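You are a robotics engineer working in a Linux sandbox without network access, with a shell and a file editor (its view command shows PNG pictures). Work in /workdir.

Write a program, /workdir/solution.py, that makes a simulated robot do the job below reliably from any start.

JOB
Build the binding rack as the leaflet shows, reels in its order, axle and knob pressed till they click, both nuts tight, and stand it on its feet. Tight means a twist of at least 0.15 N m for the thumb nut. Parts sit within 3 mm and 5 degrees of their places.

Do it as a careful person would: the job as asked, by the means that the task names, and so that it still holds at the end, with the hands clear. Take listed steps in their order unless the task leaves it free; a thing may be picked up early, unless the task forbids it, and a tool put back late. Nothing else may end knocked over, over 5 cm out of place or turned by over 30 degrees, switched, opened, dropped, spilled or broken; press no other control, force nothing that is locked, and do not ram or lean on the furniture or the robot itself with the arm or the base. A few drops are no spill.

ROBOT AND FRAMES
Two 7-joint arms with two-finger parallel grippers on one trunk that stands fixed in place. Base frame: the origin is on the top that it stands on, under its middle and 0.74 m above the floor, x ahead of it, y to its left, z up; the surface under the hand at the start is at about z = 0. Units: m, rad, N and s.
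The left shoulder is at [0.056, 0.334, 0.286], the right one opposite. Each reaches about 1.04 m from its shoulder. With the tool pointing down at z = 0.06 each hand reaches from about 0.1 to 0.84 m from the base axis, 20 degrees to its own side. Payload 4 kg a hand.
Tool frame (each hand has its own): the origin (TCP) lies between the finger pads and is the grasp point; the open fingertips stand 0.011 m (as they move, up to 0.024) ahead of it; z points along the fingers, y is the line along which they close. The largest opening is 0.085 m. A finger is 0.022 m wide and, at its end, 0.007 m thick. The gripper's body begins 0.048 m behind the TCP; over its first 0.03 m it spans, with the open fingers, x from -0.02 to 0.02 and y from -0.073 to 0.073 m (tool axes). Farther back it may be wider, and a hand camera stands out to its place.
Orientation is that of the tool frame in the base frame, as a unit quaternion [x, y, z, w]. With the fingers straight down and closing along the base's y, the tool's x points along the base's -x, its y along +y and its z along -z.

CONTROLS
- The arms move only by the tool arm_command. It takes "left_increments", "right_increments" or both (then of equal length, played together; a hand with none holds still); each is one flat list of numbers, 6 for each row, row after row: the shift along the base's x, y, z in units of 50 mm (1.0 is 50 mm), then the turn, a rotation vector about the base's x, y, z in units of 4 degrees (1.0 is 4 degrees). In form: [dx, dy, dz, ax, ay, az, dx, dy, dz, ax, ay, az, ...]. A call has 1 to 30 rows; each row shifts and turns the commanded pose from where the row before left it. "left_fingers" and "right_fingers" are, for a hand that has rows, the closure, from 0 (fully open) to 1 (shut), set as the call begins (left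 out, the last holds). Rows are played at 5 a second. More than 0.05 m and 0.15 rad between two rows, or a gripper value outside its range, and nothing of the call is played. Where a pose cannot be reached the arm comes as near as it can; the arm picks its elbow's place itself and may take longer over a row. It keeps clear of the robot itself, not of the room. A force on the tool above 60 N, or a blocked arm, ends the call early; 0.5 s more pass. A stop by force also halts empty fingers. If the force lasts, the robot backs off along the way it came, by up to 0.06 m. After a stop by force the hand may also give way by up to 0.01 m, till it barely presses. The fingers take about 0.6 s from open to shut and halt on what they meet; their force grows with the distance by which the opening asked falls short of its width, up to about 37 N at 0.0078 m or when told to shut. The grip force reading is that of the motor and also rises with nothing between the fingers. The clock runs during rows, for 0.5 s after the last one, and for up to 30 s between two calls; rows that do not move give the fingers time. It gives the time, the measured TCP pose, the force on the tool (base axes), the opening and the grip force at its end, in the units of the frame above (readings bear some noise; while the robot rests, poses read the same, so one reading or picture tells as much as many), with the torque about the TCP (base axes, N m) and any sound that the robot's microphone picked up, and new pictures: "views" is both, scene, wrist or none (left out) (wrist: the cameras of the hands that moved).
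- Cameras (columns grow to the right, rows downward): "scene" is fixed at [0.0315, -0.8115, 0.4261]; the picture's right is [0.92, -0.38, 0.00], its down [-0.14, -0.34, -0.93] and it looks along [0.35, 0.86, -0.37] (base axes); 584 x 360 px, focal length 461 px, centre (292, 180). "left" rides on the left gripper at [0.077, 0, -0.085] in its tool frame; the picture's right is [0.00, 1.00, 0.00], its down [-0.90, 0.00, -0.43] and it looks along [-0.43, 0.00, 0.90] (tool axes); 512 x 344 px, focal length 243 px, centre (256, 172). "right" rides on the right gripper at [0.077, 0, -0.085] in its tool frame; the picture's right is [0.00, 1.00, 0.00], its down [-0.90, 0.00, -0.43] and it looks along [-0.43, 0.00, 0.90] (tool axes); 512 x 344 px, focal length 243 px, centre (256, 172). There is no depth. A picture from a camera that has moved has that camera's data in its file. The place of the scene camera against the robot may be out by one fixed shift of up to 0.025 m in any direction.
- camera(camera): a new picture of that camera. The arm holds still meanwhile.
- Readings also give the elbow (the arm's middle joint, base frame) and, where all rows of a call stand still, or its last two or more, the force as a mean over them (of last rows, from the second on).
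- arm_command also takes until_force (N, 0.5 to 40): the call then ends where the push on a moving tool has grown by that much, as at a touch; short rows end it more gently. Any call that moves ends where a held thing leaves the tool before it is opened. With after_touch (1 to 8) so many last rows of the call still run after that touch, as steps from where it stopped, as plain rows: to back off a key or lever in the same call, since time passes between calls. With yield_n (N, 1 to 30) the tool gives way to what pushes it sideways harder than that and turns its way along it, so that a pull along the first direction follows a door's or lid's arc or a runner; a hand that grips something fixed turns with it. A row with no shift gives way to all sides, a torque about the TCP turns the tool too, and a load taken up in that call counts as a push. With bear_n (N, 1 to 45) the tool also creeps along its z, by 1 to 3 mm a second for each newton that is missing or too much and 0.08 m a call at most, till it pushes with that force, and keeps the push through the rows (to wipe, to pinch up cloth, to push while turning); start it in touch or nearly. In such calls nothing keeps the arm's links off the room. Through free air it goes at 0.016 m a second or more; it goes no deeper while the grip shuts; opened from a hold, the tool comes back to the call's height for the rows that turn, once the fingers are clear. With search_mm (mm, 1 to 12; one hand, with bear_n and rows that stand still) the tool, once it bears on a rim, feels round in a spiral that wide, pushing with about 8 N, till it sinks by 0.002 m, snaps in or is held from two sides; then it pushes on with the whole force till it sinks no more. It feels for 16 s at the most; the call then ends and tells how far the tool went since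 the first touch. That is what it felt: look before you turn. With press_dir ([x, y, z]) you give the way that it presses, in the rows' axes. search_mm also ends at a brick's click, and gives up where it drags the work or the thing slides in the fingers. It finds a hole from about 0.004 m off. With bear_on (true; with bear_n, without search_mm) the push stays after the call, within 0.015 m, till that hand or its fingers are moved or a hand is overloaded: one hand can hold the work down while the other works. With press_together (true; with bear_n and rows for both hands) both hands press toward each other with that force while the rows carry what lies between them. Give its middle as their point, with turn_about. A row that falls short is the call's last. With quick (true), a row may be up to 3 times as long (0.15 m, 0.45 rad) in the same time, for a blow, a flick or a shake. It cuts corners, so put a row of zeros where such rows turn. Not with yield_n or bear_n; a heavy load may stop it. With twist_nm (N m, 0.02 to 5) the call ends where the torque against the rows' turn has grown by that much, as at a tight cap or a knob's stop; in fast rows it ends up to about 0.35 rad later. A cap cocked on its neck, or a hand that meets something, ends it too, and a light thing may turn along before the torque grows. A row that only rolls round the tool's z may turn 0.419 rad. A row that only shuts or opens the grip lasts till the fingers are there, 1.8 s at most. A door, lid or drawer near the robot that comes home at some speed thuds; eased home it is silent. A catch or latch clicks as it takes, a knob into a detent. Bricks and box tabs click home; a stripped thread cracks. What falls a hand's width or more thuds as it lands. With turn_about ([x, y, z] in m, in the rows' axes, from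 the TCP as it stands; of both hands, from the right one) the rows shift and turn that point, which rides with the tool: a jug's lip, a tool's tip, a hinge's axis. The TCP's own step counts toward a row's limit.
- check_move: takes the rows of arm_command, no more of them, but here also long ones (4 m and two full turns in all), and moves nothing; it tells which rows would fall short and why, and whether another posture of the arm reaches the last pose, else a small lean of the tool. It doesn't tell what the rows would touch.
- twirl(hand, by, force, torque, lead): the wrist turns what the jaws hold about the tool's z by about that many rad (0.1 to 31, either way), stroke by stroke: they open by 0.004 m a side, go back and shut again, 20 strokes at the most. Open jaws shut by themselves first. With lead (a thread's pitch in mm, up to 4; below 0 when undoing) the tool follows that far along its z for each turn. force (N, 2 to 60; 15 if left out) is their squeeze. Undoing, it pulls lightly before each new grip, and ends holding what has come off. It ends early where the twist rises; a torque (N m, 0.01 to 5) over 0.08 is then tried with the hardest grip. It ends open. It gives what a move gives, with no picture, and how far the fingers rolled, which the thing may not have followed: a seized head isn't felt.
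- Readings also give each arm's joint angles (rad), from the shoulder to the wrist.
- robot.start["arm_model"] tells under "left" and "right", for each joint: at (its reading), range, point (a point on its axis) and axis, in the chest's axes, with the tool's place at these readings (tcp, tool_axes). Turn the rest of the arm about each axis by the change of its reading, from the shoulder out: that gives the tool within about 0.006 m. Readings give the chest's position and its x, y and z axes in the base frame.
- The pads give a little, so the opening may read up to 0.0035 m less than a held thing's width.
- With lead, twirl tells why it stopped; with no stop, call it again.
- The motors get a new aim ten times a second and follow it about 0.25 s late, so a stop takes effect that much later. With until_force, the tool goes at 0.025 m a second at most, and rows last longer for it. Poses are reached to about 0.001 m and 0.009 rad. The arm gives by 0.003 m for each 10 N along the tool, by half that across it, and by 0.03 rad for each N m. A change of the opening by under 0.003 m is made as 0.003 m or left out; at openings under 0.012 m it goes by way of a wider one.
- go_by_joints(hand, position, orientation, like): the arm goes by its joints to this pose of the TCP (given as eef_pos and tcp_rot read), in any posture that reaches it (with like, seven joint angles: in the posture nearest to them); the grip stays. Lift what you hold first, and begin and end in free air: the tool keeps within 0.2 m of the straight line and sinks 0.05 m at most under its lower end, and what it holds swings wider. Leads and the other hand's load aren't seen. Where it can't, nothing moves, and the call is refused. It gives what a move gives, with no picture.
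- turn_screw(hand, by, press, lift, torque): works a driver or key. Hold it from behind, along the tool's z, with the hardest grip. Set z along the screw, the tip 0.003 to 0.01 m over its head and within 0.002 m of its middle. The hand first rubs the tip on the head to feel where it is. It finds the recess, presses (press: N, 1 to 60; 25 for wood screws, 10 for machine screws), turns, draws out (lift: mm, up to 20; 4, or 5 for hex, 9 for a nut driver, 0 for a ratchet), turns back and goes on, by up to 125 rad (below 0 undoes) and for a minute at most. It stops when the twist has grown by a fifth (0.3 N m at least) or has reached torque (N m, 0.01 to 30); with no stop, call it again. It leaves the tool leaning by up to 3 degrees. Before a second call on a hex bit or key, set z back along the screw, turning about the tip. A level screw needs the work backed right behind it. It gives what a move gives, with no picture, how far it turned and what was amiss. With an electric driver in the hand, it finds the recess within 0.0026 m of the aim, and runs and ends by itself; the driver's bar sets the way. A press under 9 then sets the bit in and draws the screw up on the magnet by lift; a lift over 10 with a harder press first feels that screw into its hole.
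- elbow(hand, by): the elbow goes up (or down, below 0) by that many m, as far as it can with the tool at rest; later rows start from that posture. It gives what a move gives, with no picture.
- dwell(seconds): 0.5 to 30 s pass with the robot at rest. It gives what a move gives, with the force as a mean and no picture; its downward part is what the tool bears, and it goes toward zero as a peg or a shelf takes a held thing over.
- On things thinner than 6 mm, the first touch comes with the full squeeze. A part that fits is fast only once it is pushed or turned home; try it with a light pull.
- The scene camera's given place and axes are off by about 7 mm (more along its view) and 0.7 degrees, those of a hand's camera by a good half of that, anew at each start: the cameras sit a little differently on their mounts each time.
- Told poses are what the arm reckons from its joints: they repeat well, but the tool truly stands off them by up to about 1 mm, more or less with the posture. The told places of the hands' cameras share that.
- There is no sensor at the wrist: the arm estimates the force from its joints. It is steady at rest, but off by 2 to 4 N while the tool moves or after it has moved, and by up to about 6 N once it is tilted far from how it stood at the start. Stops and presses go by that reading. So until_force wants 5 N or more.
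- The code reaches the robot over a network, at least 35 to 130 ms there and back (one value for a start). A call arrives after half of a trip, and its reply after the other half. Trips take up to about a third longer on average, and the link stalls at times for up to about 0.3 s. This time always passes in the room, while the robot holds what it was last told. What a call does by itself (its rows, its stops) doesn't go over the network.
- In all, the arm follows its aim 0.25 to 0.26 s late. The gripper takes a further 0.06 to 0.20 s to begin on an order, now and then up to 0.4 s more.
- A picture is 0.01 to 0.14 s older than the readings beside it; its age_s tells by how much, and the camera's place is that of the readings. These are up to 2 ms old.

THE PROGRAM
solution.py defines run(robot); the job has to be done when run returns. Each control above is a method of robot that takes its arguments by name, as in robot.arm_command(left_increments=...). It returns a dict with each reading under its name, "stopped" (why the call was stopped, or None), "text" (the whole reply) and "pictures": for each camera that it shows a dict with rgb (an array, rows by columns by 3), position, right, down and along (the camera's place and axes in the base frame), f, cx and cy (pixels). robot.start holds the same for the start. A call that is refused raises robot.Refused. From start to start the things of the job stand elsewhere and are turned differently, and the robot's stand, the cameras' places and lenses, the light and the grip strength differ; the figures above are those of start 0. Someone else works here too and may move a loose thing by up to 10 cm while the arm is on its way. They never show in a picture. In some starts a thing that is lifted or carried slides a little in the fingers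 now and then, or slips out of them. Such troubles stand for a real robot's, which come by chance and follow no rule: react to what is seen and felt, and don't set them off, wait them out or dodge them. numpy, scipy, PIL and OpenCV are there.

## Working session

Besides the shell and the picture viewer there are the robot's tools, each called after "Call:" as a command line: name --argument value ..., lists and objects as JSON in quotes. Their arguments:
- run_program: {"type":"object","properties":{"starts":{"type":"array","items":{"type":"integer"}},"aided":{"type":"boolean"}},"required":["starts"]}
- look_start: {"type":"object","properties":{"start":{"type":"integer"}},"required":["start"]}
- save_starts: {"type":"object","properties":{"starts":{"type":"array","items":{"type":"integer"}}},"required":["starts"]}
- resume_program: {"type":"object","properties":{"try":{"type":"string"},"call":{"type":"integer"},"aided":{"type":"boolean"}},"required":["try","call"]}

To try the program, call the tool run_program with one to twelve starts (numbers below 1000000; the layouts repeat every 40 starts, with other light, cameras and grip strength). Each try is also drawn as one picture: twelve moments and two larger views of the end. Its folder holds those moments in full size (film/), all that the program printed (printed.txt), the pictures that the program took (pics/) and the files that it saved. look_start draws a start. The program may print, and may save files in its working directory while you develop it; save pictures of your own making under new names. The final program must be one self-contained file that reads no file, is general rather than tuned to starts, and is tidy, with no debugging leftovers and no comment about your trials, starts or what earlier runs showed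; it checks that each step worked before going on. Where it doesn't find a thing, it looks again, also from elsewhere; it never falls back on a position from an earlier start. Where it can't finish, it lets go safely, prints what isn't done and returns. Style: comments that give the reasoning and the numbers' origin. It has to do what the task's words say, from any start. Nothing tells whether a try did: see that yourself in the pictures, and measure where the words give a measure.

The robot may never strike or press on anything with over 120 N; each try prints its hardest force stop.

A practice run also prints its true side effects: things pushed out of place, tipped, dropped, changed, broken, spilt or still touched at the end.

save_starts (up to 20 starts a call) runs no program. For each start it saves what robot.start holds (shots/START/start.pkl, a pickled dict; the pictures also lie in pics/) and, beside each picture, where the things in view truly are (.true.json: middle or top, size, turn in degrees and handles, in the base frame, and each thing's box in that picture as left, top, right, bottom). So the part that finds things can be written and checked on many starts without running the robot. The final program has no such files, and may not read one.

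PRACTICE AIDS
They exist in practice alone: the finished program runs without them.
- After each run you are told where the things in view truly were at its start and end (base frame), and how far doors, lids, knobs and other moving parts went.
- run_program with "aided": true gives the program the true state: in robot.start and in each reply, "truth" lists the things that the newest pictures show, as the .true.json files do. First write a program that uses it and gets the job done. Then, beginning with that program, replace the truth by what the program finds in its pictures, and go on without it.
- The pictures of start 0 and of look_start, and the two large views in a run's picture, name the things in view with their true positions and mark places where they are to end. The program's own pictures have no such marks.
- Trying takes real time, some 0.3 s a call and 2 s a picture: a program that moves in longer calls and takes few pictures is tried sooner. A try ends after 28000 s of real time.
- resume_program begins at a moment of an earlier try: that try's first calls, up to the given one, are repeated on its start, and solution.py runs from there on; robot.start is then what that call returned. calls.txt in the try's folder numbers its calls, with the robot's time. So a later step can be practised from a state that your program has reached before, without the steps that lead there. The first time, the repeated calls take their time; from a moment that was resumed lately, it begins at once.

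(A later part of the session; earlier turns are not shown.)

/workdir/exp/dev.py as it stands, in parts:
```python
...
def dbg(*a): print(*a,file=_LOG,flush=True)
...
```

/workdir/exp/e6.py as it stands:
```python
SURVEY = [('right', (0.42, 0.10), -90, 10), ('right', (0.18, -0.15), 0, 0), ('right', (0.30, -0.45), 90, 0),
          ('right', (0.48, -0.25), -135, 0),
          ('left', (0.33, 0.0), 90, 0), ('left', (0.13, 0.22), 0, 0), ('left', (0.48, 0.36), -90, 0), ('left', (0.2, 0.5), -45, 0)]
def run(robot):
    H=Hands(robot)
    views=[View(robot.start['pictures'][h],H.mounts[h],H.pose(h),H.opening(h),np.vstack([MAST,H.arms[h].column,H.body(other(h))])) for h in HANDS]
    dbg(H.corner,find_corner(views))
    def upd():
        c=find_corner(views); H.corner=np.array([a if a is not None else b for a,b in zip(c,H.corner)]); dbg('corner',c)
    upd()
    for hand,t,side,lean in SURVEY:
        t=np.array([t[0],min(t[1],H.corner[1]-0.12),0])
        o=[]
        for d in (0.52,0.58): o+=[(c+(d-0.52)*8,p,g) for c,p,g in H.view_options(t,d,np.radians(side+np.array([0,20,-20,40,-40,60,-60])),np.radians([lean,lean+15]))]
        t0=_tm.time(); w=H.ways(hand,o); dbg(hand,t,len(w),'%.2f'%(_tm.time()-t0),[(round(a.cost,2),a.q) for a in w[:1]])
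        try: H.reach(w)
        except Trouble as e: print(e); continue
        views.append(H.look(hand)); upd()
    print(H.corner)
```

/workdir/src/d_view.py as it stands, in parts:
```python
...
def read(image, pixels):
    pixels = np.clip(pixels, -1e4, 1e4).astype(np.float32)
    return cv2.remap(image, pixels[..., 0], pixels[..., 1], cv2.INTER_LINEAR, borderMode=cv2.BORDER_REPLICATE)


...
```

View /workdir/tmp/s10.png

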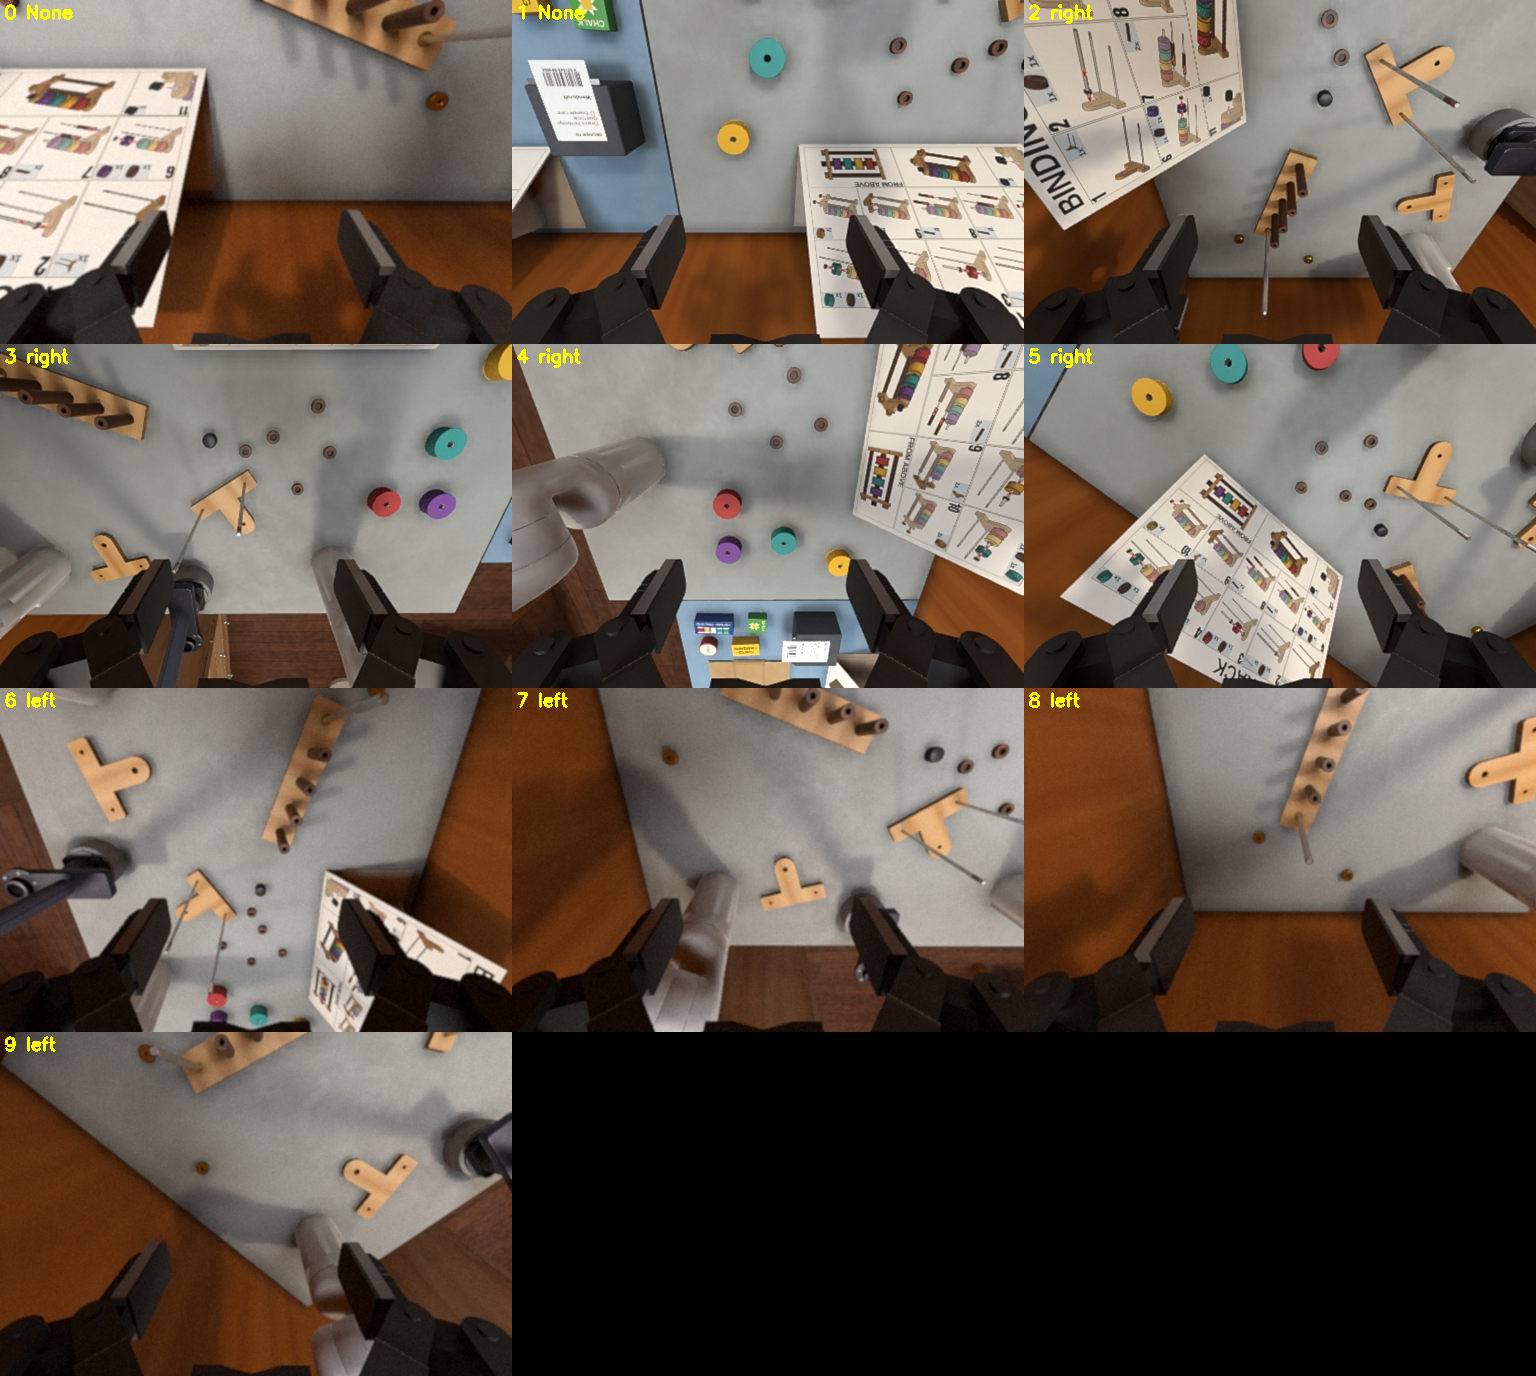

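View /workdir/tmp/s0.png

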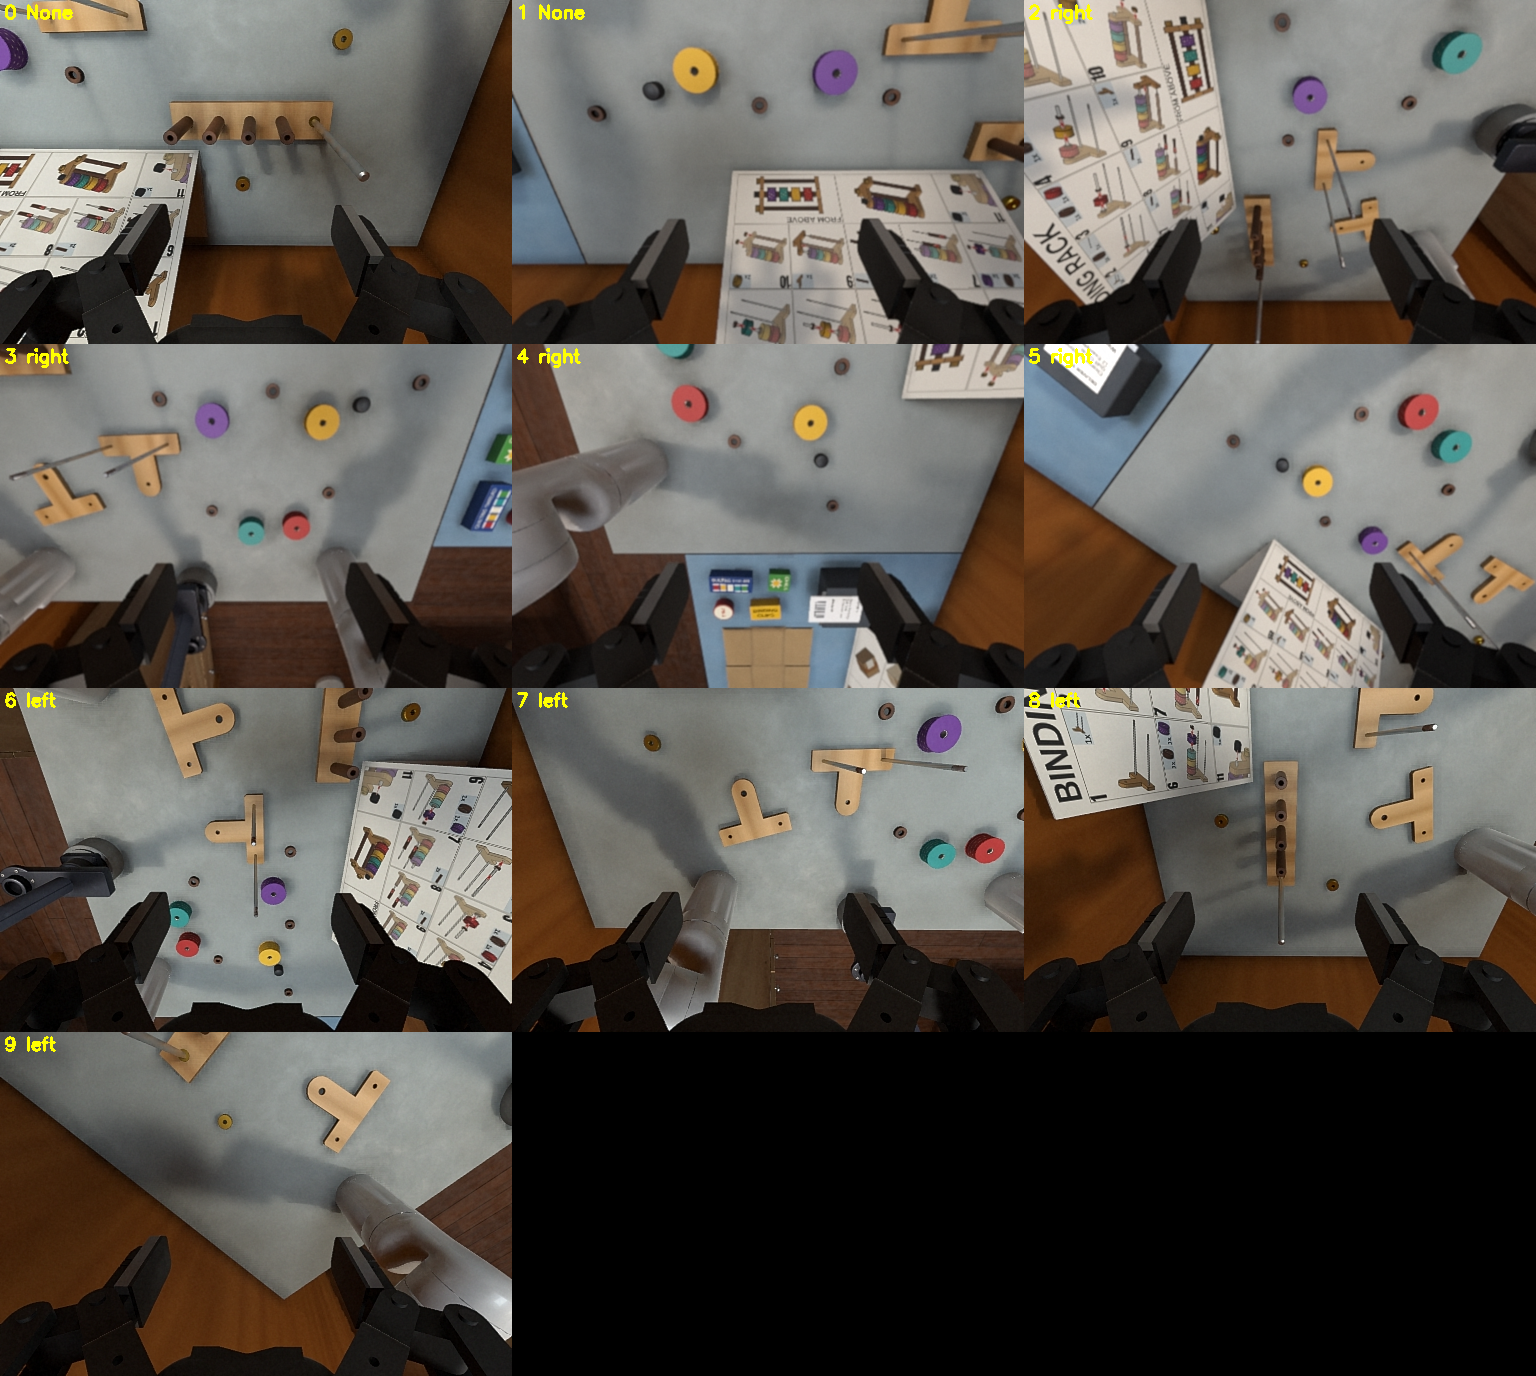

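```bash
cd /workdir && python - <<'E'
s=open('exp/e6.py').read()
s=s.replace("    print(H.corner)","    dbg(H.corner)")
open('exp/e6.py','w').write(s)
E
cat src/a_head.py src/b_arm.py src/d_view.py src/e_motion.py exp/e6.py exp/dev.py > solution.py
```

```text
(no output)
```

Call:
run_program --starts '[1,2,3,4,6,7,9,12,13,14,17,22]' --aided true

```text
start 1: the program ran to its end; ended at 71 s after 24 calls; force stops 0; side effects: none; picture: runs/010_start1/film.png
truly, at the start (base frame, m): rack frame middle [0.339, 0.13, 0.107], turned -173.0 degrees; spacer ring middle [-0.019, -0.086, 0.005], turned -150.0 degrees; binding reel middle [0.269, -0.019, 0.015], turned 72.0 degrees; spacer ring middle [0.183, 0.129, 0.005], turned -135.0 degrees; binding reel middle [0.29, -0.21, 0.015], turned -77.0 degrees; spacer ring middle [0.077, 0.03, 0.005], turned -149.0 degrees; binding reel middle [0.041, -0.227, 0.015], turned -158.0 degrees; spacer ring middle [0.07, -0.156, 0.005], turned -63.0 degrees; binding reel middle [0.155, -0.185, 0.015], turned 110.0 degrees; spacer ring middle [0.366, -0.025, 0.005], turned -150.0 degrees; rail sleeve middle [0.349, 0.419, 0.06], turned -107.0 degrees; rail sleeve middle [0.334, 0.372, 0.06], turned -107.0 degrees; rail sleeve middle [0.319, 0.324, 0.06], turned -107.0 degrees; rail sleeve middle [0.304, 0.276, 0.06], turned -107.0 degrees; end cheek middle [0.173, 0.616, 0.007], turned 167.0 degrees; reel axle middle [0.365, 0.47, 0.11], turned -107.0 degrees
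truly, at the end (base frame, m): rack frame middle [0.339, 0.13, 0.107], turned -173.0 degrees; spacer ring middle [-0.019, -0.086, 0.005], turned -150.0 degrees; binding reel middle [0.269, -0.019, 0.015], turned 72.0 degrees; spacer ring middle [0.183, 0.129, 0.005], turned -135.0 degrees; binding reel middle [0.29, -0.21, 0.015], turned -77.0 degrees; spacer ring middle [0.077, 0.03, 0.005], turned -149.0 degrees; binding reel middle [0.041, -0.227, 0.015], turned -158.0 degrees; spacer ring middle [0.07, -0.156, 0.005], turned -63.0 degrees; binding reel middle [0.155, -0.185, 0.015], turned 110.0 degrees; spacer ring middle [0.366, -0.025, 0.005], turned -150.0 degrees; rail sleeve middle [0.349, 0.419, 0.06], turned -107.0 degrees; rail sleeve middle [0.334, 0.372, 0.06], turned -107.0 degrees; rail sleeve middle [0.319, 0.324, 0.06], turned -107.0 degrees; rail sleeve middle [0.304, 0.276, 0.06], turned -107.0 degrees; end cheek middle [0.173, 0.616, 0.007], turned 167.0 degrees; reel axle middle [0.365, 0.47, 0.11], turned -107.0 degrees

start 2: the program ran to its end; ended at 70 s after 24 calls; force stops 0; side effects: none; picture: runs/010_start2/film.png
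truly, at the start (base frame, m): rack frame middle [0.39, 0.083, 0.107], turned -87.0 degrees; spacer ring middle [0.471, -0.274, 0.005], turned 38.0 degrees; binding reel middle [0.221, -0.153, 0.015], turned 92.0 degrees; spacer ring middle [0.345, -0.116, 0.005], turned 119.0 degrees; binding reel middle [0.214, -0.072, 0.015], turned -110.0 degrees; spacer ring middle [0.484, 0.149, 0.005], turned 7.0 degrees; binding reel middle [0.306, -0.248, 0.015], turned -67.0 degrees; spacer ring middle [0.127, -0.198, 0.005], turned -21.0 degrees; binding reel middle [0.388, -0.256, 0.015], turned 0.0 degrees; spacer ring middle [0.447, -0.173, 0.005], turned 167.0 degrees; rail sleeve middle [0.419, 0.429, 0.06], turned -100.0 degrees; rail sleeve middle [0.41, 0.38, 0.06], turned -100.0 degrees; rail sleeve middle [0.401, 0.33, 0.06], turned -100.0 degrees; rail sleeve middle [0.392, 0.281, 0.06], turned -100.0 degrees; end cheek middle [0.181, 0.111, 0.007], turned -86.0 degrees; reel axle middle [0.429, 0.481, 0.11], turned -100.0 degrees
truly, at the end (base frame, m): rack frame middle [0.39, 0.083, 0.107], turned -87.0 degrees; spacer ring middle [0.471, -0.274, 0.005], turned 38.0 degrees; binding reel middle [0.221, -0.153, 0.015], turned 92.0 degrees; spacer ring middle [0.345, -0.116, 0.005], turned 119.0 degrees; binding reel middle [0.214, -0.072, 0.015], turned -110.0 degrees; spacer ring middle [0.484, 0.149, 0.005], turned 7.0 degrees; binding reel middle [0.306, -0.248, 0.015], turned -67.0 degrees; spacer ring middle [0.127, -0.198, 0.005], turned -21.0 degrees; binding reel middle [0.388, -0.256, 0.015], turned 0.0 degrees; spacer ring middle [0.447, -0.173, 0.005], turned 167.0 degrees; rail sleeve middle [0.419, 0.429, 0.06], turned -100.0 degrees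; rail sleeve middle [0.41, 0.38, 0.06], turned -100.0 degrees; rail sleeve middle [0.401, 0.33, 0.06], turned -100.0 degrees; rail sleeve middle [0.392, 0.281, 0.06], turned -100.0 degrees; end cheek middle [0.181, 0.111, 0.007], turned -86.0 degrees; reel axle middle [0.429, 0.481, 0.11], turned -100.0 degrees

start 3: the program ran to its end; ended at 59 s after 24 calls; force stops 0; side effects: none; picture: runs/010_start3/film.png
truly, at the start (base frame, m): rack frame middle [0.338, 0.154, 0.107], turned -8.0 degrees; spacer ring middle [0.453, 0.211, 0.005], turned 10.0 degrees; binding reel middle [0.117, -0.063, 0.015], turned -56.0 degrees; spacer ring middle [0.158, -0.254, 0.005], turned -127.0 degrees; binding reel middle [0.342, -0.231, 0.015], turned 154.0 degrees; spacer ring middle [0.189, -0.084, 0.005], turned 37.0 degrees; binding reel middle [0.15, 0.146, 0.015], turned 64.0 degrees; spacer ring middle [0.374, -0.154, 0.005], turned 88.0 degrees; binding reel middle [0.41, -0.073, 0.015], turned -18.0 degrees; spacer ring middle [0.331, -0.063, 0.005], turned -5.0 degrees; rail sleeve middle [0.401, 0.434, 0.06], turned -84.0 degrees; rail sleeve middle [0.407, 0.384, 0.06], turned -84.0 degrees; rail sleeve middle [0.412, 0.334, 0.06], turned -84.0 degrees; rail sleeve middle [0.417, 0.285, 0.06], turned -84.0 degrees; end cheek middle [0.222, 0.339, 0.007], turned 180.0 degrees; reel axle middle [0.396, 0.486, 0.11], turned -84.0 degrees
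truly, at the end (base frame, m): rack frame middle [0.338, 0.154, 0.107], turned -8.0 degrees; spacer ring middle [0.453, 0.211, 0.005], turned 10.0 degrees; binding reel middle [0.117, -0.063, 0.015], turned -56.0 degrees; spacer ring middle [0.158, -0.254, 0.005], turned -127.0 degrees; binding reel middle [0.342, -0.231, 0.015], turned 154.0 degrees; spacer ring middle [0.189, -0.084, 0.005], turned 37.0 degrees; binding reel middle [0.15, 0.146, 0.015], turned 64.0 degrees; spacer ring middle [0.374, -0.154, 0.005], turned 88.0 degrees; binding reel middle [0.41, -0.073, 0.015], turned -18.0 degrees; spacer ring middle [0.331, -0.063, 0.005], turned -5.0 degrees; rail sleeve middle [0.401, 0.434, 0.06], turned -84.0 degrees; rail sleeve middle [0.407, 0.384, 0.06], turned -84.0 degrees; rail sleeve middle [0.412, 0.334, 0.06], turned -84.0 degrees; rail sleeve middle [0.417, 0.285, 0.06], turned -84.0 degrees; end cheek middle [0.222, 0.339, 0.007], turned 180.0 degrees; reel axle middle [0.396, 0.486, 0.11], turned -84.0 degrees

start 4: the program ran to its end; ended at 59 s after 24 calls; force stops 0; side effects: none; picture: runs/010_start4/film.png
truly, at the start (base frame, m): rack frame middle [0.374, 0.139, 0.107], turned -10.0 degrees; spacer ring middle [0.101, -0.006, 0.005], turned -163.0 degrees; binding reel middle [0.287, -0.273, 0.015], turned 171.0 degrees; spacer ring middle [0.114, -0.15, 0.005], turned -57.0 degrees; binding reel middle [0.458, -0.226, 0.015], turned 46.0 degrees; spacer ring middle [0.215, 0.043, 0.005], turned 111.0 degrees; binding reel middle [0.149, 0.091, 0.015], turned 10.0 degrees; spacer ring middle [0.331, -0.339, 0.005], turned -90.0 degrees; binding reel middle [0.316, -0.138, 0.015], turned 55.0 degrees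; spacer ring middle [0.447, -0.053, 0.005], turned -73.0 degrees; rail sleeve middle [0.514, 0.441, 0.06], turned -97.0 degrees; rail sleeve middle [0.509, 0.392, 0.06], turned -97.0 degrees; rail sleeve middle [0.503, 0.342, 0.06], turned -97.0 degrees; rail sleeve middle [0.497, 0.292, 0.06], turned -97.0 degrees; end cheek middle [0.183, 0.456, 0.007], turned 85.0 degrees; reel axle middle [0.521, 0.494, 0.11], turned -97.0 degrees
truly, at the end (base frame, m): rack frame middle [0.374, 0.139, 0.107], turned -10.0 degrees; spacer ring middle [0.101, -0.006, 0.005], turned -163.0 degrees; binding reel middle [0.287, -0.273, 0.015], turned 171.0 degrees; spacer ring middle [0.114, -0.15, 0.005], turned -57.0 degrees; binding reel middle [0.458, -0.226, 0.015], turned 46.0 degrees; spacer ring middle [0.215, 0.043, 0.005], turned 111.0 degrees; binding reel middle [0.149, 0.091, 0.015], turned 10.0 degrees; spacer ring middle [0.331, -0.339, 0.005], turned -90.0 degrees; binding reel middle [0.316, -0.138, 0.015], turned 55.0 degrees; spacer ring middle [0.447, -0.053, 0.005], turned -73.0 degrees; rail sleeve middle [0.514, 0.441, 0.06], turned -97.0 degrees; rail sleeve middle [0.509, 0.392, 0.06], turned -97.0 degrees; rail sleeve middle [0.503, 0.342, 0.06], turned -97.0 degrees; rail sleeve middle [0.497, 0.292, 0.06], turned -97.0 degrees; end cheek middle [0.183, 0.456, 0.007], turned 85.0 degrees; reel axle middle [0.521, 0.494, 0.11], turned -97.0 degrees

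start 6: the program ran to its end; ended at 60 s after 24 calls; force stops 0; side effects: none; picture: runs/010_start6/film.png
truly, at the start (base frame, m): rack frame middle [0.196, 0.331, 0.107], turned 3.0 degrees; spacer ring middle [0.221, -0.211, 0.005], turned -129.0 degrees; spacer ring middle [0.386, 0.173, 0.005], turned -102.0 degrees; binding reel middle [0.394, -0.18, 0.015], turned 154.0 degrees; spacer ring middle [0.287, 0.078, 0.005], turned -64.0 degrees; binding reel middle [0.233, -0.123, 0.015], turned -48.0 degrees; spacer ring middle [0.403, -0.343, 0.005], turned -131.0 degrees; binding reel middle [0.395, 0.019, 0.015], turned 11.0 degrees; spacer ring middle [0.202, 0.018, 0.005], turned 125.0 degrees; rail sleeve middle [0.414, 0.455, 0.06], turned -88.0 degrees; rail sleeve middle [0.416, 0.405, 0.06], turned -88.0 degrees; rail sleeve middle [0.417, 0.355, 0.06], turned -88.0 degrees; rail sleeve middle [0.418, 0.305, 0.06], turned -88.0 degrees; end cheek middle [0.194, 0.14, 0.007], turned -90.0 degrees; reel axle middle [0.413, 0.508, 0.11], turned -88.0 degrees; thumb nut middle [0.495, 0.297, 0.007], turned 153.0 degrees
truly, at the end (base frame, m): rack frame middle [0.196, 0.331, 0.107], turned 3.0 degrees; spacer ring middle [0.221, -0.211, 0.005], turned -129.0 degrees; binding reel middle [0.078, -0.2, 0.015], turned 10.0 degrees; spacer ring middle [0.386, 0.173, 0.005], turned -102.0 degrees; binding reel middle [0.394, -0.18, 0.015], turned 154.0 degrees; spacer ring middle [0.287, 0.078, 0.005], turned -64.0 degrees; binding reel middle [0.233, -0.123, 0.015], turned -48.0 degrees; spacer ring middle [0.403, -0.343, 0.005], turned -131.0 degrees; binding reel middle [0.395, 0.019, 0.015], turned 11.0 degrees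; spacer ring middle [0.202, 0.018, 0.005], turned 125.0 degrees; rail sleeve middle [0.414, 0.455, 0.06], turned -88.0 degrees; rail sleeve middle [0.416, 0.405, 0.06], turned -88.0 degrees; rail sleeve middle [0.417, 0.355, 0.06], turned -88.0 degrees; rail sleeve middle [0.418, 0.305, 0.06], turned -88.0 degrees; end cheek middle [0.194, 0.14, 0.007], turned -90.0 degrees; reel axle middle [0.413, 0.508, 0.11], turned -88.0 degrees

start 7: the program ran to its end; ended at 70 s after 24 calls; force stops 0; side effects: none; picture: runs/010_start7/film.png
truly, at the start (base frame, m): rack frame middle [0.259, 0.052, 0.107], turned -90.0 degrees; spacer ring middle [0.324, -0.22, 0.005], turned 36.0 degrees; binding reel middle [0.301, -0.317, 0.015], turned -42.0 degrees; spacer ring middle [0.125, 0.079, 0.005], turned -39.0 degrees; binding reel middle [0.245, -0.09, 0.015], turned -67.0 degrees; spacer ring middle [0.303, 0.227, 0.005], turned -177.0 degrees; binding reel middle [0.094, 0.006, 0.015], turned -71.0 degrees; spacer ring middle [0.032, -0.106, 0.005], turned 134.0 degrees; binding reel middle [0.121, -0.21, 0.015], turned -54.0 degrees; spacer ring middle [0.39, -0.014, 0.005], turned -7.0 degrees; rail sleeve middle [0.4, 0.366, 0.06], turned -77.0 degrees; rail sleeve middle [0.411, 0.317, 0.06], turned -77.0 degrees; rail sleeve middle [0.422, 0.268, 0.06], turned -77.0 degrees; rail sleeve middle [0.433, 0.219, 0.06], turned -77.0 degrees; end cheek middle [0.184, 0.458, 0.007], turned 92.0 degrees; reel axle middle [0.388, 0.417, 0.11], turned -77.0 degrees
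truly, at the end (base frame, m): rack frame middle [0.259, 0.052, 0.107], turned -90.0 degrees; spacer ring middle [0.324, -0.22, 0.005], turned 36.0 degrees; binding reel middle [0.301, -0.317, 0.015], turned -42.0 degrees; spacer ring middle [0.125, 0.079, 0.005], turned -39.0 degrees; binding reel middle [0.245, -0.09, 0.015], turned -67.0 degrees; spacer ring middle [0.303, 0.227, 0.005], turned -177.0 degrees; binding reel middle [0.094, 0.006, 0.015], turned -71.0 degrees; spacer ring middle [0.032, -0.106, 0.005], turned 134.0 degrees; binding reel middle [0.121, -0.21, 0.015], turned -54.0 degrees; spacer ring middle [0.39, -0.014, 0.005], turned -7.0 degrees; rail sleeve middle [0.4, 0.366, 0.06], turned -77.0 degrees; rail sleeve middle [0.411, 0.317, 0.06], turned -77.0 degrees; rail sleeve middle [0.422, 0.268, 0.06], turned -77.0 degrees; rail sleeve middle [0.433, 0.219, 0.06], turned -77.0 degrees; end cheek middle [0.184, 0.458, 0.007], turned 92.0 degrees; reel axle middle [0.388, 0.417, 0.11], turned -77.0 degrees

start 9: the program ran to its end; ended at 61 s after 24 calls; force stops 0; side effects: none; picture: runs/010_start9/film.png
truly, at the start (base frame, m): rack frame middle [0.423, 0.102, 0.107], turned -91.0 degrees; spacer ring middle [0.428, -0.003, 0.005], turned 6.0 degrees; binding reel middle [0.236, 0.03, 0.015], turned 45.0 degrees; spacer ring middle [0.295, -0.081, 0.005], turned 148.0 degrees; binding reel middle [0.44, -0.267, 0.015], turned -110.0 degrees; spacer ring middle [0.158, -0.292, 0.005], turned 66.0 degrees; binding reel middle [0.279, -0.281, 0.015], turned -102.0 degrees; spacer ring middle [0.214, -0.208, 0.005], turned 97.0 degrees; binding reel middle [0.281, 0.173, 0.015], turned 34.0 degrees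; spacer ring middle [0.341, -0.178, 0.005], turned 30.0 degrees; rail sleeve middle [0.446, 0.412, 0.06], turned -91.0 degrees; rail sleeve middle [0.445, 0.362, 0.06], turned -91.0 degrees; rail sleeve middle [0.445, 0.312, 0.06], turned -91.0 degrees; rail sleeve middle [0.444, 0.262, 0.06], turned -91.0 degrees; end cheek middle [0.638, 0.283, 0.007], turned -108.0 degrees; reel axle middle [0.446, 0.465, 0.11], turned -91.0 degrees
truly, at the end (base frame, m): rack frame middle [0.423, 0.102, 0.107], turned -91.0 degrees; spacer ring middle [0.428, -0.003, 0.005], turned 6.0 degrees; binding reel middle [0.236, 0.03, 0.015], turned 45.0 degrees; spacer ring middle [0.295, -0.081, 0.005], turned 148.0 degrees; binding reel middle [0.44, -0.267, 0.015], turned -110.0 degrees; spacer ring middle [0.158, -0.292, 0.005], turned 66.0 degrees; binding reel middle [0.279, -0.281, 0.015], turned -102.0 degrees; spacer ring middle [0.214, -0.208, 0.005], turned 97.0 degrees; binding reel middle [0.281, 0.173, 0.015], turned 34.0 degrees; spacer ring middle [0.341, -0.178, 0.005], turned 30.0 degrees; rail sleeve middle [0.446, 0.412, 0.06], turned -91.0 degrees; rail sleeve middle [0.445, 0.362, 0.06], turned -91.0 degrees; rail sleeve middle [0.445, 0.312, 0.06], turned -91.0 degrees; rail sleeve middle [0.444, 0.262, 0.06], turned -91.0 degrees; end cheek middle [0.638, 0.283, 0.007], turned -108.0 degrees; reel axle middle [0.446, 0.465, 0.11], turned -91.0 degrees

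start 12: the program ran to its end; ended at 62 s after 24 calls; force stops 0; side effects: none; picture: runs/010_start12/film.png
truly, at the start (base frame, m): rack frame middle [0.393, 0.178, 0.107], turned -89.0 degrees; spacer ring middle [0.358, -0.056, 0.005], turned 55.0 degrees; binding reel middle [0.473, -0.214, 0.015], turned 78.0 degrees; spacer ring middle [0.293, -0.156, 0.005], turned 77.0 degrees; binding reel middle [0.112, -0.018, 0.015], turned -43.0 degrees; spacer ring middle [0.224, 0.068, 0.005], turned -85.0 degrees; binding reel middle [0.115, -0.175, 0.015], turned 29.0 degrees; spacer ring middle [0.493, 0.145, 0.005], turned 76.0 degrees; binding reel middle [0.221, 0.162, 0.015], turned -71.0 degrees; spacer ring middle [0.343, -0.268, 0.005], turned 26.0 degrees; rail sleeve middle [0.463, 0.504, 0.06], turned -64.0 degrees; rail sleeve middle [0.485, 0.46, 0.06], turned -64.0 degrees; rail sleeve middle [0.507, 0.415, 0.06], turned -64.0 degrees; rail sleeve middle [0.529, 0.37, 0.06], turned -64.0 degrees; end cheek middle [0.203, 0.302, 0.007], turned -177.0 degrees; reel axle middle [0.439, 0.552, 0.11], turned -64.0 degrees
truly, at the end (base frame, m): rack frame middle [0.393, 0.178, 0.107], turned -89.0 degrees; spacer ring middle [0.358, -0.056, 0.005], turned 55.0 degrees; binding reel middle [0.473, -0.214, 0.015], turned 78.0 degrees; spacer ring middle [0.293, -0.156, 0.005], turned 77.0 degrees; binding reel middle [0.112, -0.018, 0.015], turned -43.0 degrees; spacer ring middle [0.224, 0.068, 0.005], turned -85.0 degrees; binding reel middle [0.115, -0.175, 0.015], turned 29.0 degrees; spacer ring middle [0.493, 0.145, 0.005], turned 76.0 degrees; binding reel middle [0.221, 0.162, 0.015], turned -71.0 degrees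; spacer ring middle [0.343, -0.268, 0.005], turned 26.0 degrees; rail sleeve middle [0.463, 0.504, 0.06], turned -64.0 degrees; rail sleeve middle [0.485, 0.46, 0.06], turned -64.0 degrees; rail sleeve middle [0.507, 0.415, 0.06], turned -64.0 degrees; rail sleeve middle [0.529, 0.37, 0.06], turned -64.0 degrees; end cheek middle [0.203, 0.302, 0.007], turned -177.0 degrees; reel axle middle [0.439, 0.552, 0.11], turned -64.0 degrees

start 13: the program ran to its end; ended at 63 s after 26 calls; force stops 0; side effects: none; picture: runs/010_start13/film.png
truly, at the start (base frame, m): rack frame middle [0.346, -0.121, 0.107], turned -103.0 degrees; spacer ring middle [0.354, -0.248, 0.005], turned -49.0 degrees; binding reel middle [0.301, -0.416, 0.015], turned 139.0 degrees; spacer ring middle [0.136, -0.242, 0.005], turned 175.0 degrees; binding reel middle [0.218, -0.561, 0.015], turned 101.0 degrees; binding reel middle [0.019, -0.433, 0.015], turned -56.0 degrees; spacer ring middle [0.191, -0.136, 0.005], turned -174.0 degrees; spacer ring middle [0.4, -0.506, 0.005], turned 33.0 degrees; rail sleeve middle [0.422, 0.2, 0.06], turned -95.0 degrees; rail sleeve middle [0.418, 0.15, 0.06], turned -95.0 degrees; rail sleeve middle [0.414, 0.1, 0.06], turned -95.0 degrees; rail sleeve middle [0.41, 0.05, 0.06], turned -95.0 degrees; end cheek middle [0.214, 0.131, 0.007], turned 28.0 degrees; reel axle middle [0.426, 0.253, 0.11], turned -95.0 degrees; thumb nut middle [0.488, 0.145, 0.007], turned -91.0 degrees; axle knob middle [0.467, -0.457, 0.01], turned 177.0 degrees
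truly, at the end (base frame, m): rack frame middle [0.346, -0.121, 0.107], turned -103.0 degrees; spacer ring middle [0.354, -0.248, 0.005], turned -49.0 degrees; binding reel middle [0.301, -0.416, 0.015], turned 139.0 degrees; spacer ring middle [0.136, -0.242, 0.005], turned 175.0 degrees; binding reel middle [0.218, -0.561, 0.015], turned 101.0 degrees; spacer ring middle [0.116, -0.175, 0.005], turned -82.0 degrees; binding reel middle [0.019, -0.433, 0.015], turned -56.0 degrees; spacer ring middle [0.191, -0.136, 0.005], turned -174.0 degrees; binding reel middle [0.135, -0.057, 0.015], turned 117.0 degrees; spacer ring middle [0.4, -0.506, 0.005], turned 33.0 degrees; rail sleeve middle [0.422, 0.2, 0.06], turned -95.0 degrees; rail sleeve middle [0.418, 0.15, 0.06], turned -95.0 degrees; rail sleeve middle [0.414, 0.1, 0.06], turned -95.0 degrees; rail sleeve middle [0.41, 0.05, 0.06], turned -95.0 degrees; end cheek middle [0.214, 0.131, 0.007], turned 28.0 degrees; reel axle middle [0.426, 0.253, 0.11], turned -95.0 degrees

start 14: the program ran to its end; ended at 60 s after 24 calls; force stops 0; side effects: none; picture: runs/010_start14/film.png
truly, at the start (base frame, m): rack frame middle [0.375, 0.231, 0.107], turned -5.0 degrees; spacer ring middle [0.341, -0.018, 0.005], turned 26.0 degrees; binding reel middle [0.324, -0.141, 0.015], turned -53.0 degrees; spacer ring middle [0.541, -0.241, 0.005], turned -53.0 degrees; binding reel middle [0.426, -0.291, 0.015], turned -92.0 degrees; spacer ring middle [0.231, 0.177, 0.005], turned 19.0 degrees; binding reel middle [0.348, 0.057, 0.015], turned -107.0 degrees; spacer ring middle [0.351, 0.133, 0.005], turned -75.0 degrees; binding reel middle [0.267, -0.305, 0.015], turned 63.0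 degrees; spacer ring middle [0.475, -0.005, 0.005], turned 77.0 degrees; rail sleeve middle [0.393, 0.499, 0.06], turned -86.0 degrees; rail sleeve middle [0.396, 0.449, 0.06], turned -86.0 degrees; rail sleeve middle [0.4, 0.399, 0.06], turned -86.0 degrees; rail sleeve middle [0.403, 0.349, 0.06], turned -86.0 degrees; end cheek middle [0.167, 0.459, 0.007], turned -96.0 degrees; reel axle middle [0.389, 0.552, 0.11], turned -86.0 degrees
truly, at the end (base frame, m): rack frame middle [0.375, 0.231, 0.107], turned -5.0 degrees; spacer ring middle [0.341, -0.018, 0.005], turned 26.0 degrees; binding reel middle [0.324, -0.141, 0.015], turned -53.0 degrees; spacer ring middle [0.541, -0.241, 0.005], turned -53.0 degrees; binding reel middle [0.426, -0.291, 0.015], turned -92.0 degrees; spacer ring middle [0.231, 0.177, 0.005], turned 19.0 degrees; binding reel middle [0.348, 0.057, 0.015], turned -107.0 degrees; spacer ring middle [0.351, 0.133, 0.005], turned -75.0 degrees; binding reel middle [0.267, -0.305, 0.015], turned 63.0 degrees; spacer ring middle [0.475, -0.005, 0.005], turned 77.0 degrees; rail sleeve middle [0.393, 0.499, 0.06], turned -86.0 degrees; rail sleeve middle [0.396, 0.449, 0.06], turned -86.0 degrees; rail sleeve middle [0.4, 0.399, 0.06], turned -86.0 degrees; rail sleeve middle [0.403, 0.349, 0.06], turned -86.0 degrees; end cheek middle [0.167, 0.459, 0.007], turned -96.0 degrees; reel axle middle [0.389, 0.552, 0.11], turned -86.0 degrees

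start 17: the program ran to its end; ended at 61 s after 25 calls; force stops 0; side effects: none; picture: runs/010_start17/film.png
truly, at the start (base frame, m): rack frame middle [0.376, -0.141, 0.107], turned -22.0 degrees; spacer ring middle [0.415, -0.28, 0.005], turned 93.0 degrees; binding reel middle [0.209, -0.377, 0.015], turned 108.0 degrees; spacer ring middle [0.295, -0.558, 0.005], turned -96.0 degrees; binding reel middle [0.301, -0.282, 0.015], turned 116.0 degrees; spacer ring middle [0.191, -0.283, 0.005], turned 170.0 degrees; binding reel middle [0.382, -0.5, 0.015], turned 50.0 degrees; spacer ring middle [0.295, -0.36, 0.005], turned -173.0 degrees; binding reel middle [0.153, -0.205, 0.015], turned -169.0 degrees; spacer ring middle [0.427, -0.402, 0.005], turned 122.0 degrees; rail sleeve middle [0.463, 0.162, 0.06], turned -78.0 degrees; rail sleeve middle [0.474, 0.113, 0.06], turned -78.0 degrees; rail sleeve middle [0.484, 0.064, 0.06], turned -78.0 degrees; rail sleeve middle [0.495, 0.015, 0.06], turned -78.0 degrees; end cheek middle [0.066, 0.183, 0.007], turned 107.0 degrees; reel axle middle [0.452, 0.214, 0.11], turned -78.0 degrees
truly, at the end (base frame, m): rack frame middle [0.376, -0.141, 0.107], turned -22.0 degrees; spacer ring middle [0.415, -0.28, 0.005], turned 93.0 degrees; binding reel middle [0.209, -0.377, 0.015], turned 108.0 degrees; spacer ring middle [0.295, -0.558, 0.005], turned -96.0 degrees; binding reel middle [0.301, -0.282, 0.015], turned 116.0 degrees; spacer ring middle [0.191, -0.283, 0.005], turned 170.0 degrees; binding reel middle [0.382, -0.5, 0.015], turned 50.0 degrees; spacer ring middle [0.295, -0.36, 0.005], turned -173.0 degrees; binding reel middle [0.153, -0.205, 0.015], turned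 -169.0 degrees; spacer ring middle [0.427, -0.402, 0.005], turned 122.0 degrees; rail sleeve middle [0.463, 0.162, 0.06], turned -78.0 degrees; rail sleeve middle [0.474, 0.113, 0.06], turned -78.0 degrees; rail sleeve middle [0.484, 0.064, 0.06], turned -78.0 degrees; rail sleeve middle [0.495, 0.015, 0.06], turned -78.0 degrees; end cheek middle [0.066, 0.183, 0.007], turned 107.0 degrees; reel axle middle [0.452, 0.214, 0.11], turned -78.0 degrees

start 22: the program ran to its end; ended at 62 s after 25 calls; force stops 0; side effects: none; picture: runs/010_start22/film.png
truly, at the start (base frame, m): rack frame middle [0.249, 0.266, 0.107], turned -36.0 degrees; spacer ring middle [0.425, -0.104, 0.005], turned 49.0 degrees; binding reel middle [0.445, -0.444, 0.015], turned -39.0 degrees; spacer ring middle [0.3, -0.096, 0.005], turned 67.0 degrees; binding reel middle [0.197, -0.378, 0.015], turned -9.0 degrees; spacer ring middle [0.257, -0.251, 0.005], turned -172.0 degrees; binding reel middle [0.027, -0.207, 0.015], turned -87.0 degrees; spacer ring middle [0.386, 0.101, 0.005], turned -61.0 degrees; binding reel middle [0.109, -0.045, 0.015], turned 179.0 degrees; spacer ring middle [0.303, -0.428, 0.005], turned 56.0 degrees; rail sleeve middle [0.425, 0.332, 0.06], turned -77.0 degrees; rail sleeve middle [0.436, 0.284, 0.06], turned -77.0 degrees; rail sleeve middle [0.447, 0.235, 0.06], turned -77.0 degrees; rail sleeve middle [0.458, 0.186, 0.06], turned -77.0 degrees; end cheek middle [0.253, 0.062, 0.007], turned -157.0 degrees; reel axle middle [0.413, 0.384, 0.11], turned -77.0 degrees
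truly, at the end (base frame, m): rack frame middle [0.249, 0.266, 0.107], turned -36.0 degrees; spacer ring middle [0.425, -0.104, 0.005], turned 49.0 degrees; binding reel middle [0.445, -0.444, 0.015], turned -39.0 degrees; spacer ring middle [0.3, -0.096, 0.005], turned 67.0 degrees; binding reel middle [0.197, -0.378, 0.015], turned -9.0 degrees; spacer ring middle [0.257, -0.251, 0.005], turned -172.0 degrees; binding reel middle [0.027, -0.207, 0.015], turned -87.0 degrees; spacer ring middle [0.386, 0.101, 0.005], turned -61.0 degrees; binding reel middle [0.109, -0.045, 0.015], turned 179.0 degrees; spacer ring middle [0.303, -0.428, 0.005], turned 56.0 degrees; rail sleeve middle [0.425, 0.332, 0.06], turned -77.0 degrees; rail sleeve middle [0.436, 0.284, 0.06], turned -77.0 degrees; rail sleeve middle [0.447, 0.235, 0.06], turned -77.0 degrees; rail sleeve middle [0.458, 0.186, 0.06], turned -77.0 degrees; end cheek middle [0.253, 0.062, 0.007], turned -157.0 degrees; reel axle middle [0.413, 0.384, 0.11], turned -77.0 degrees
```

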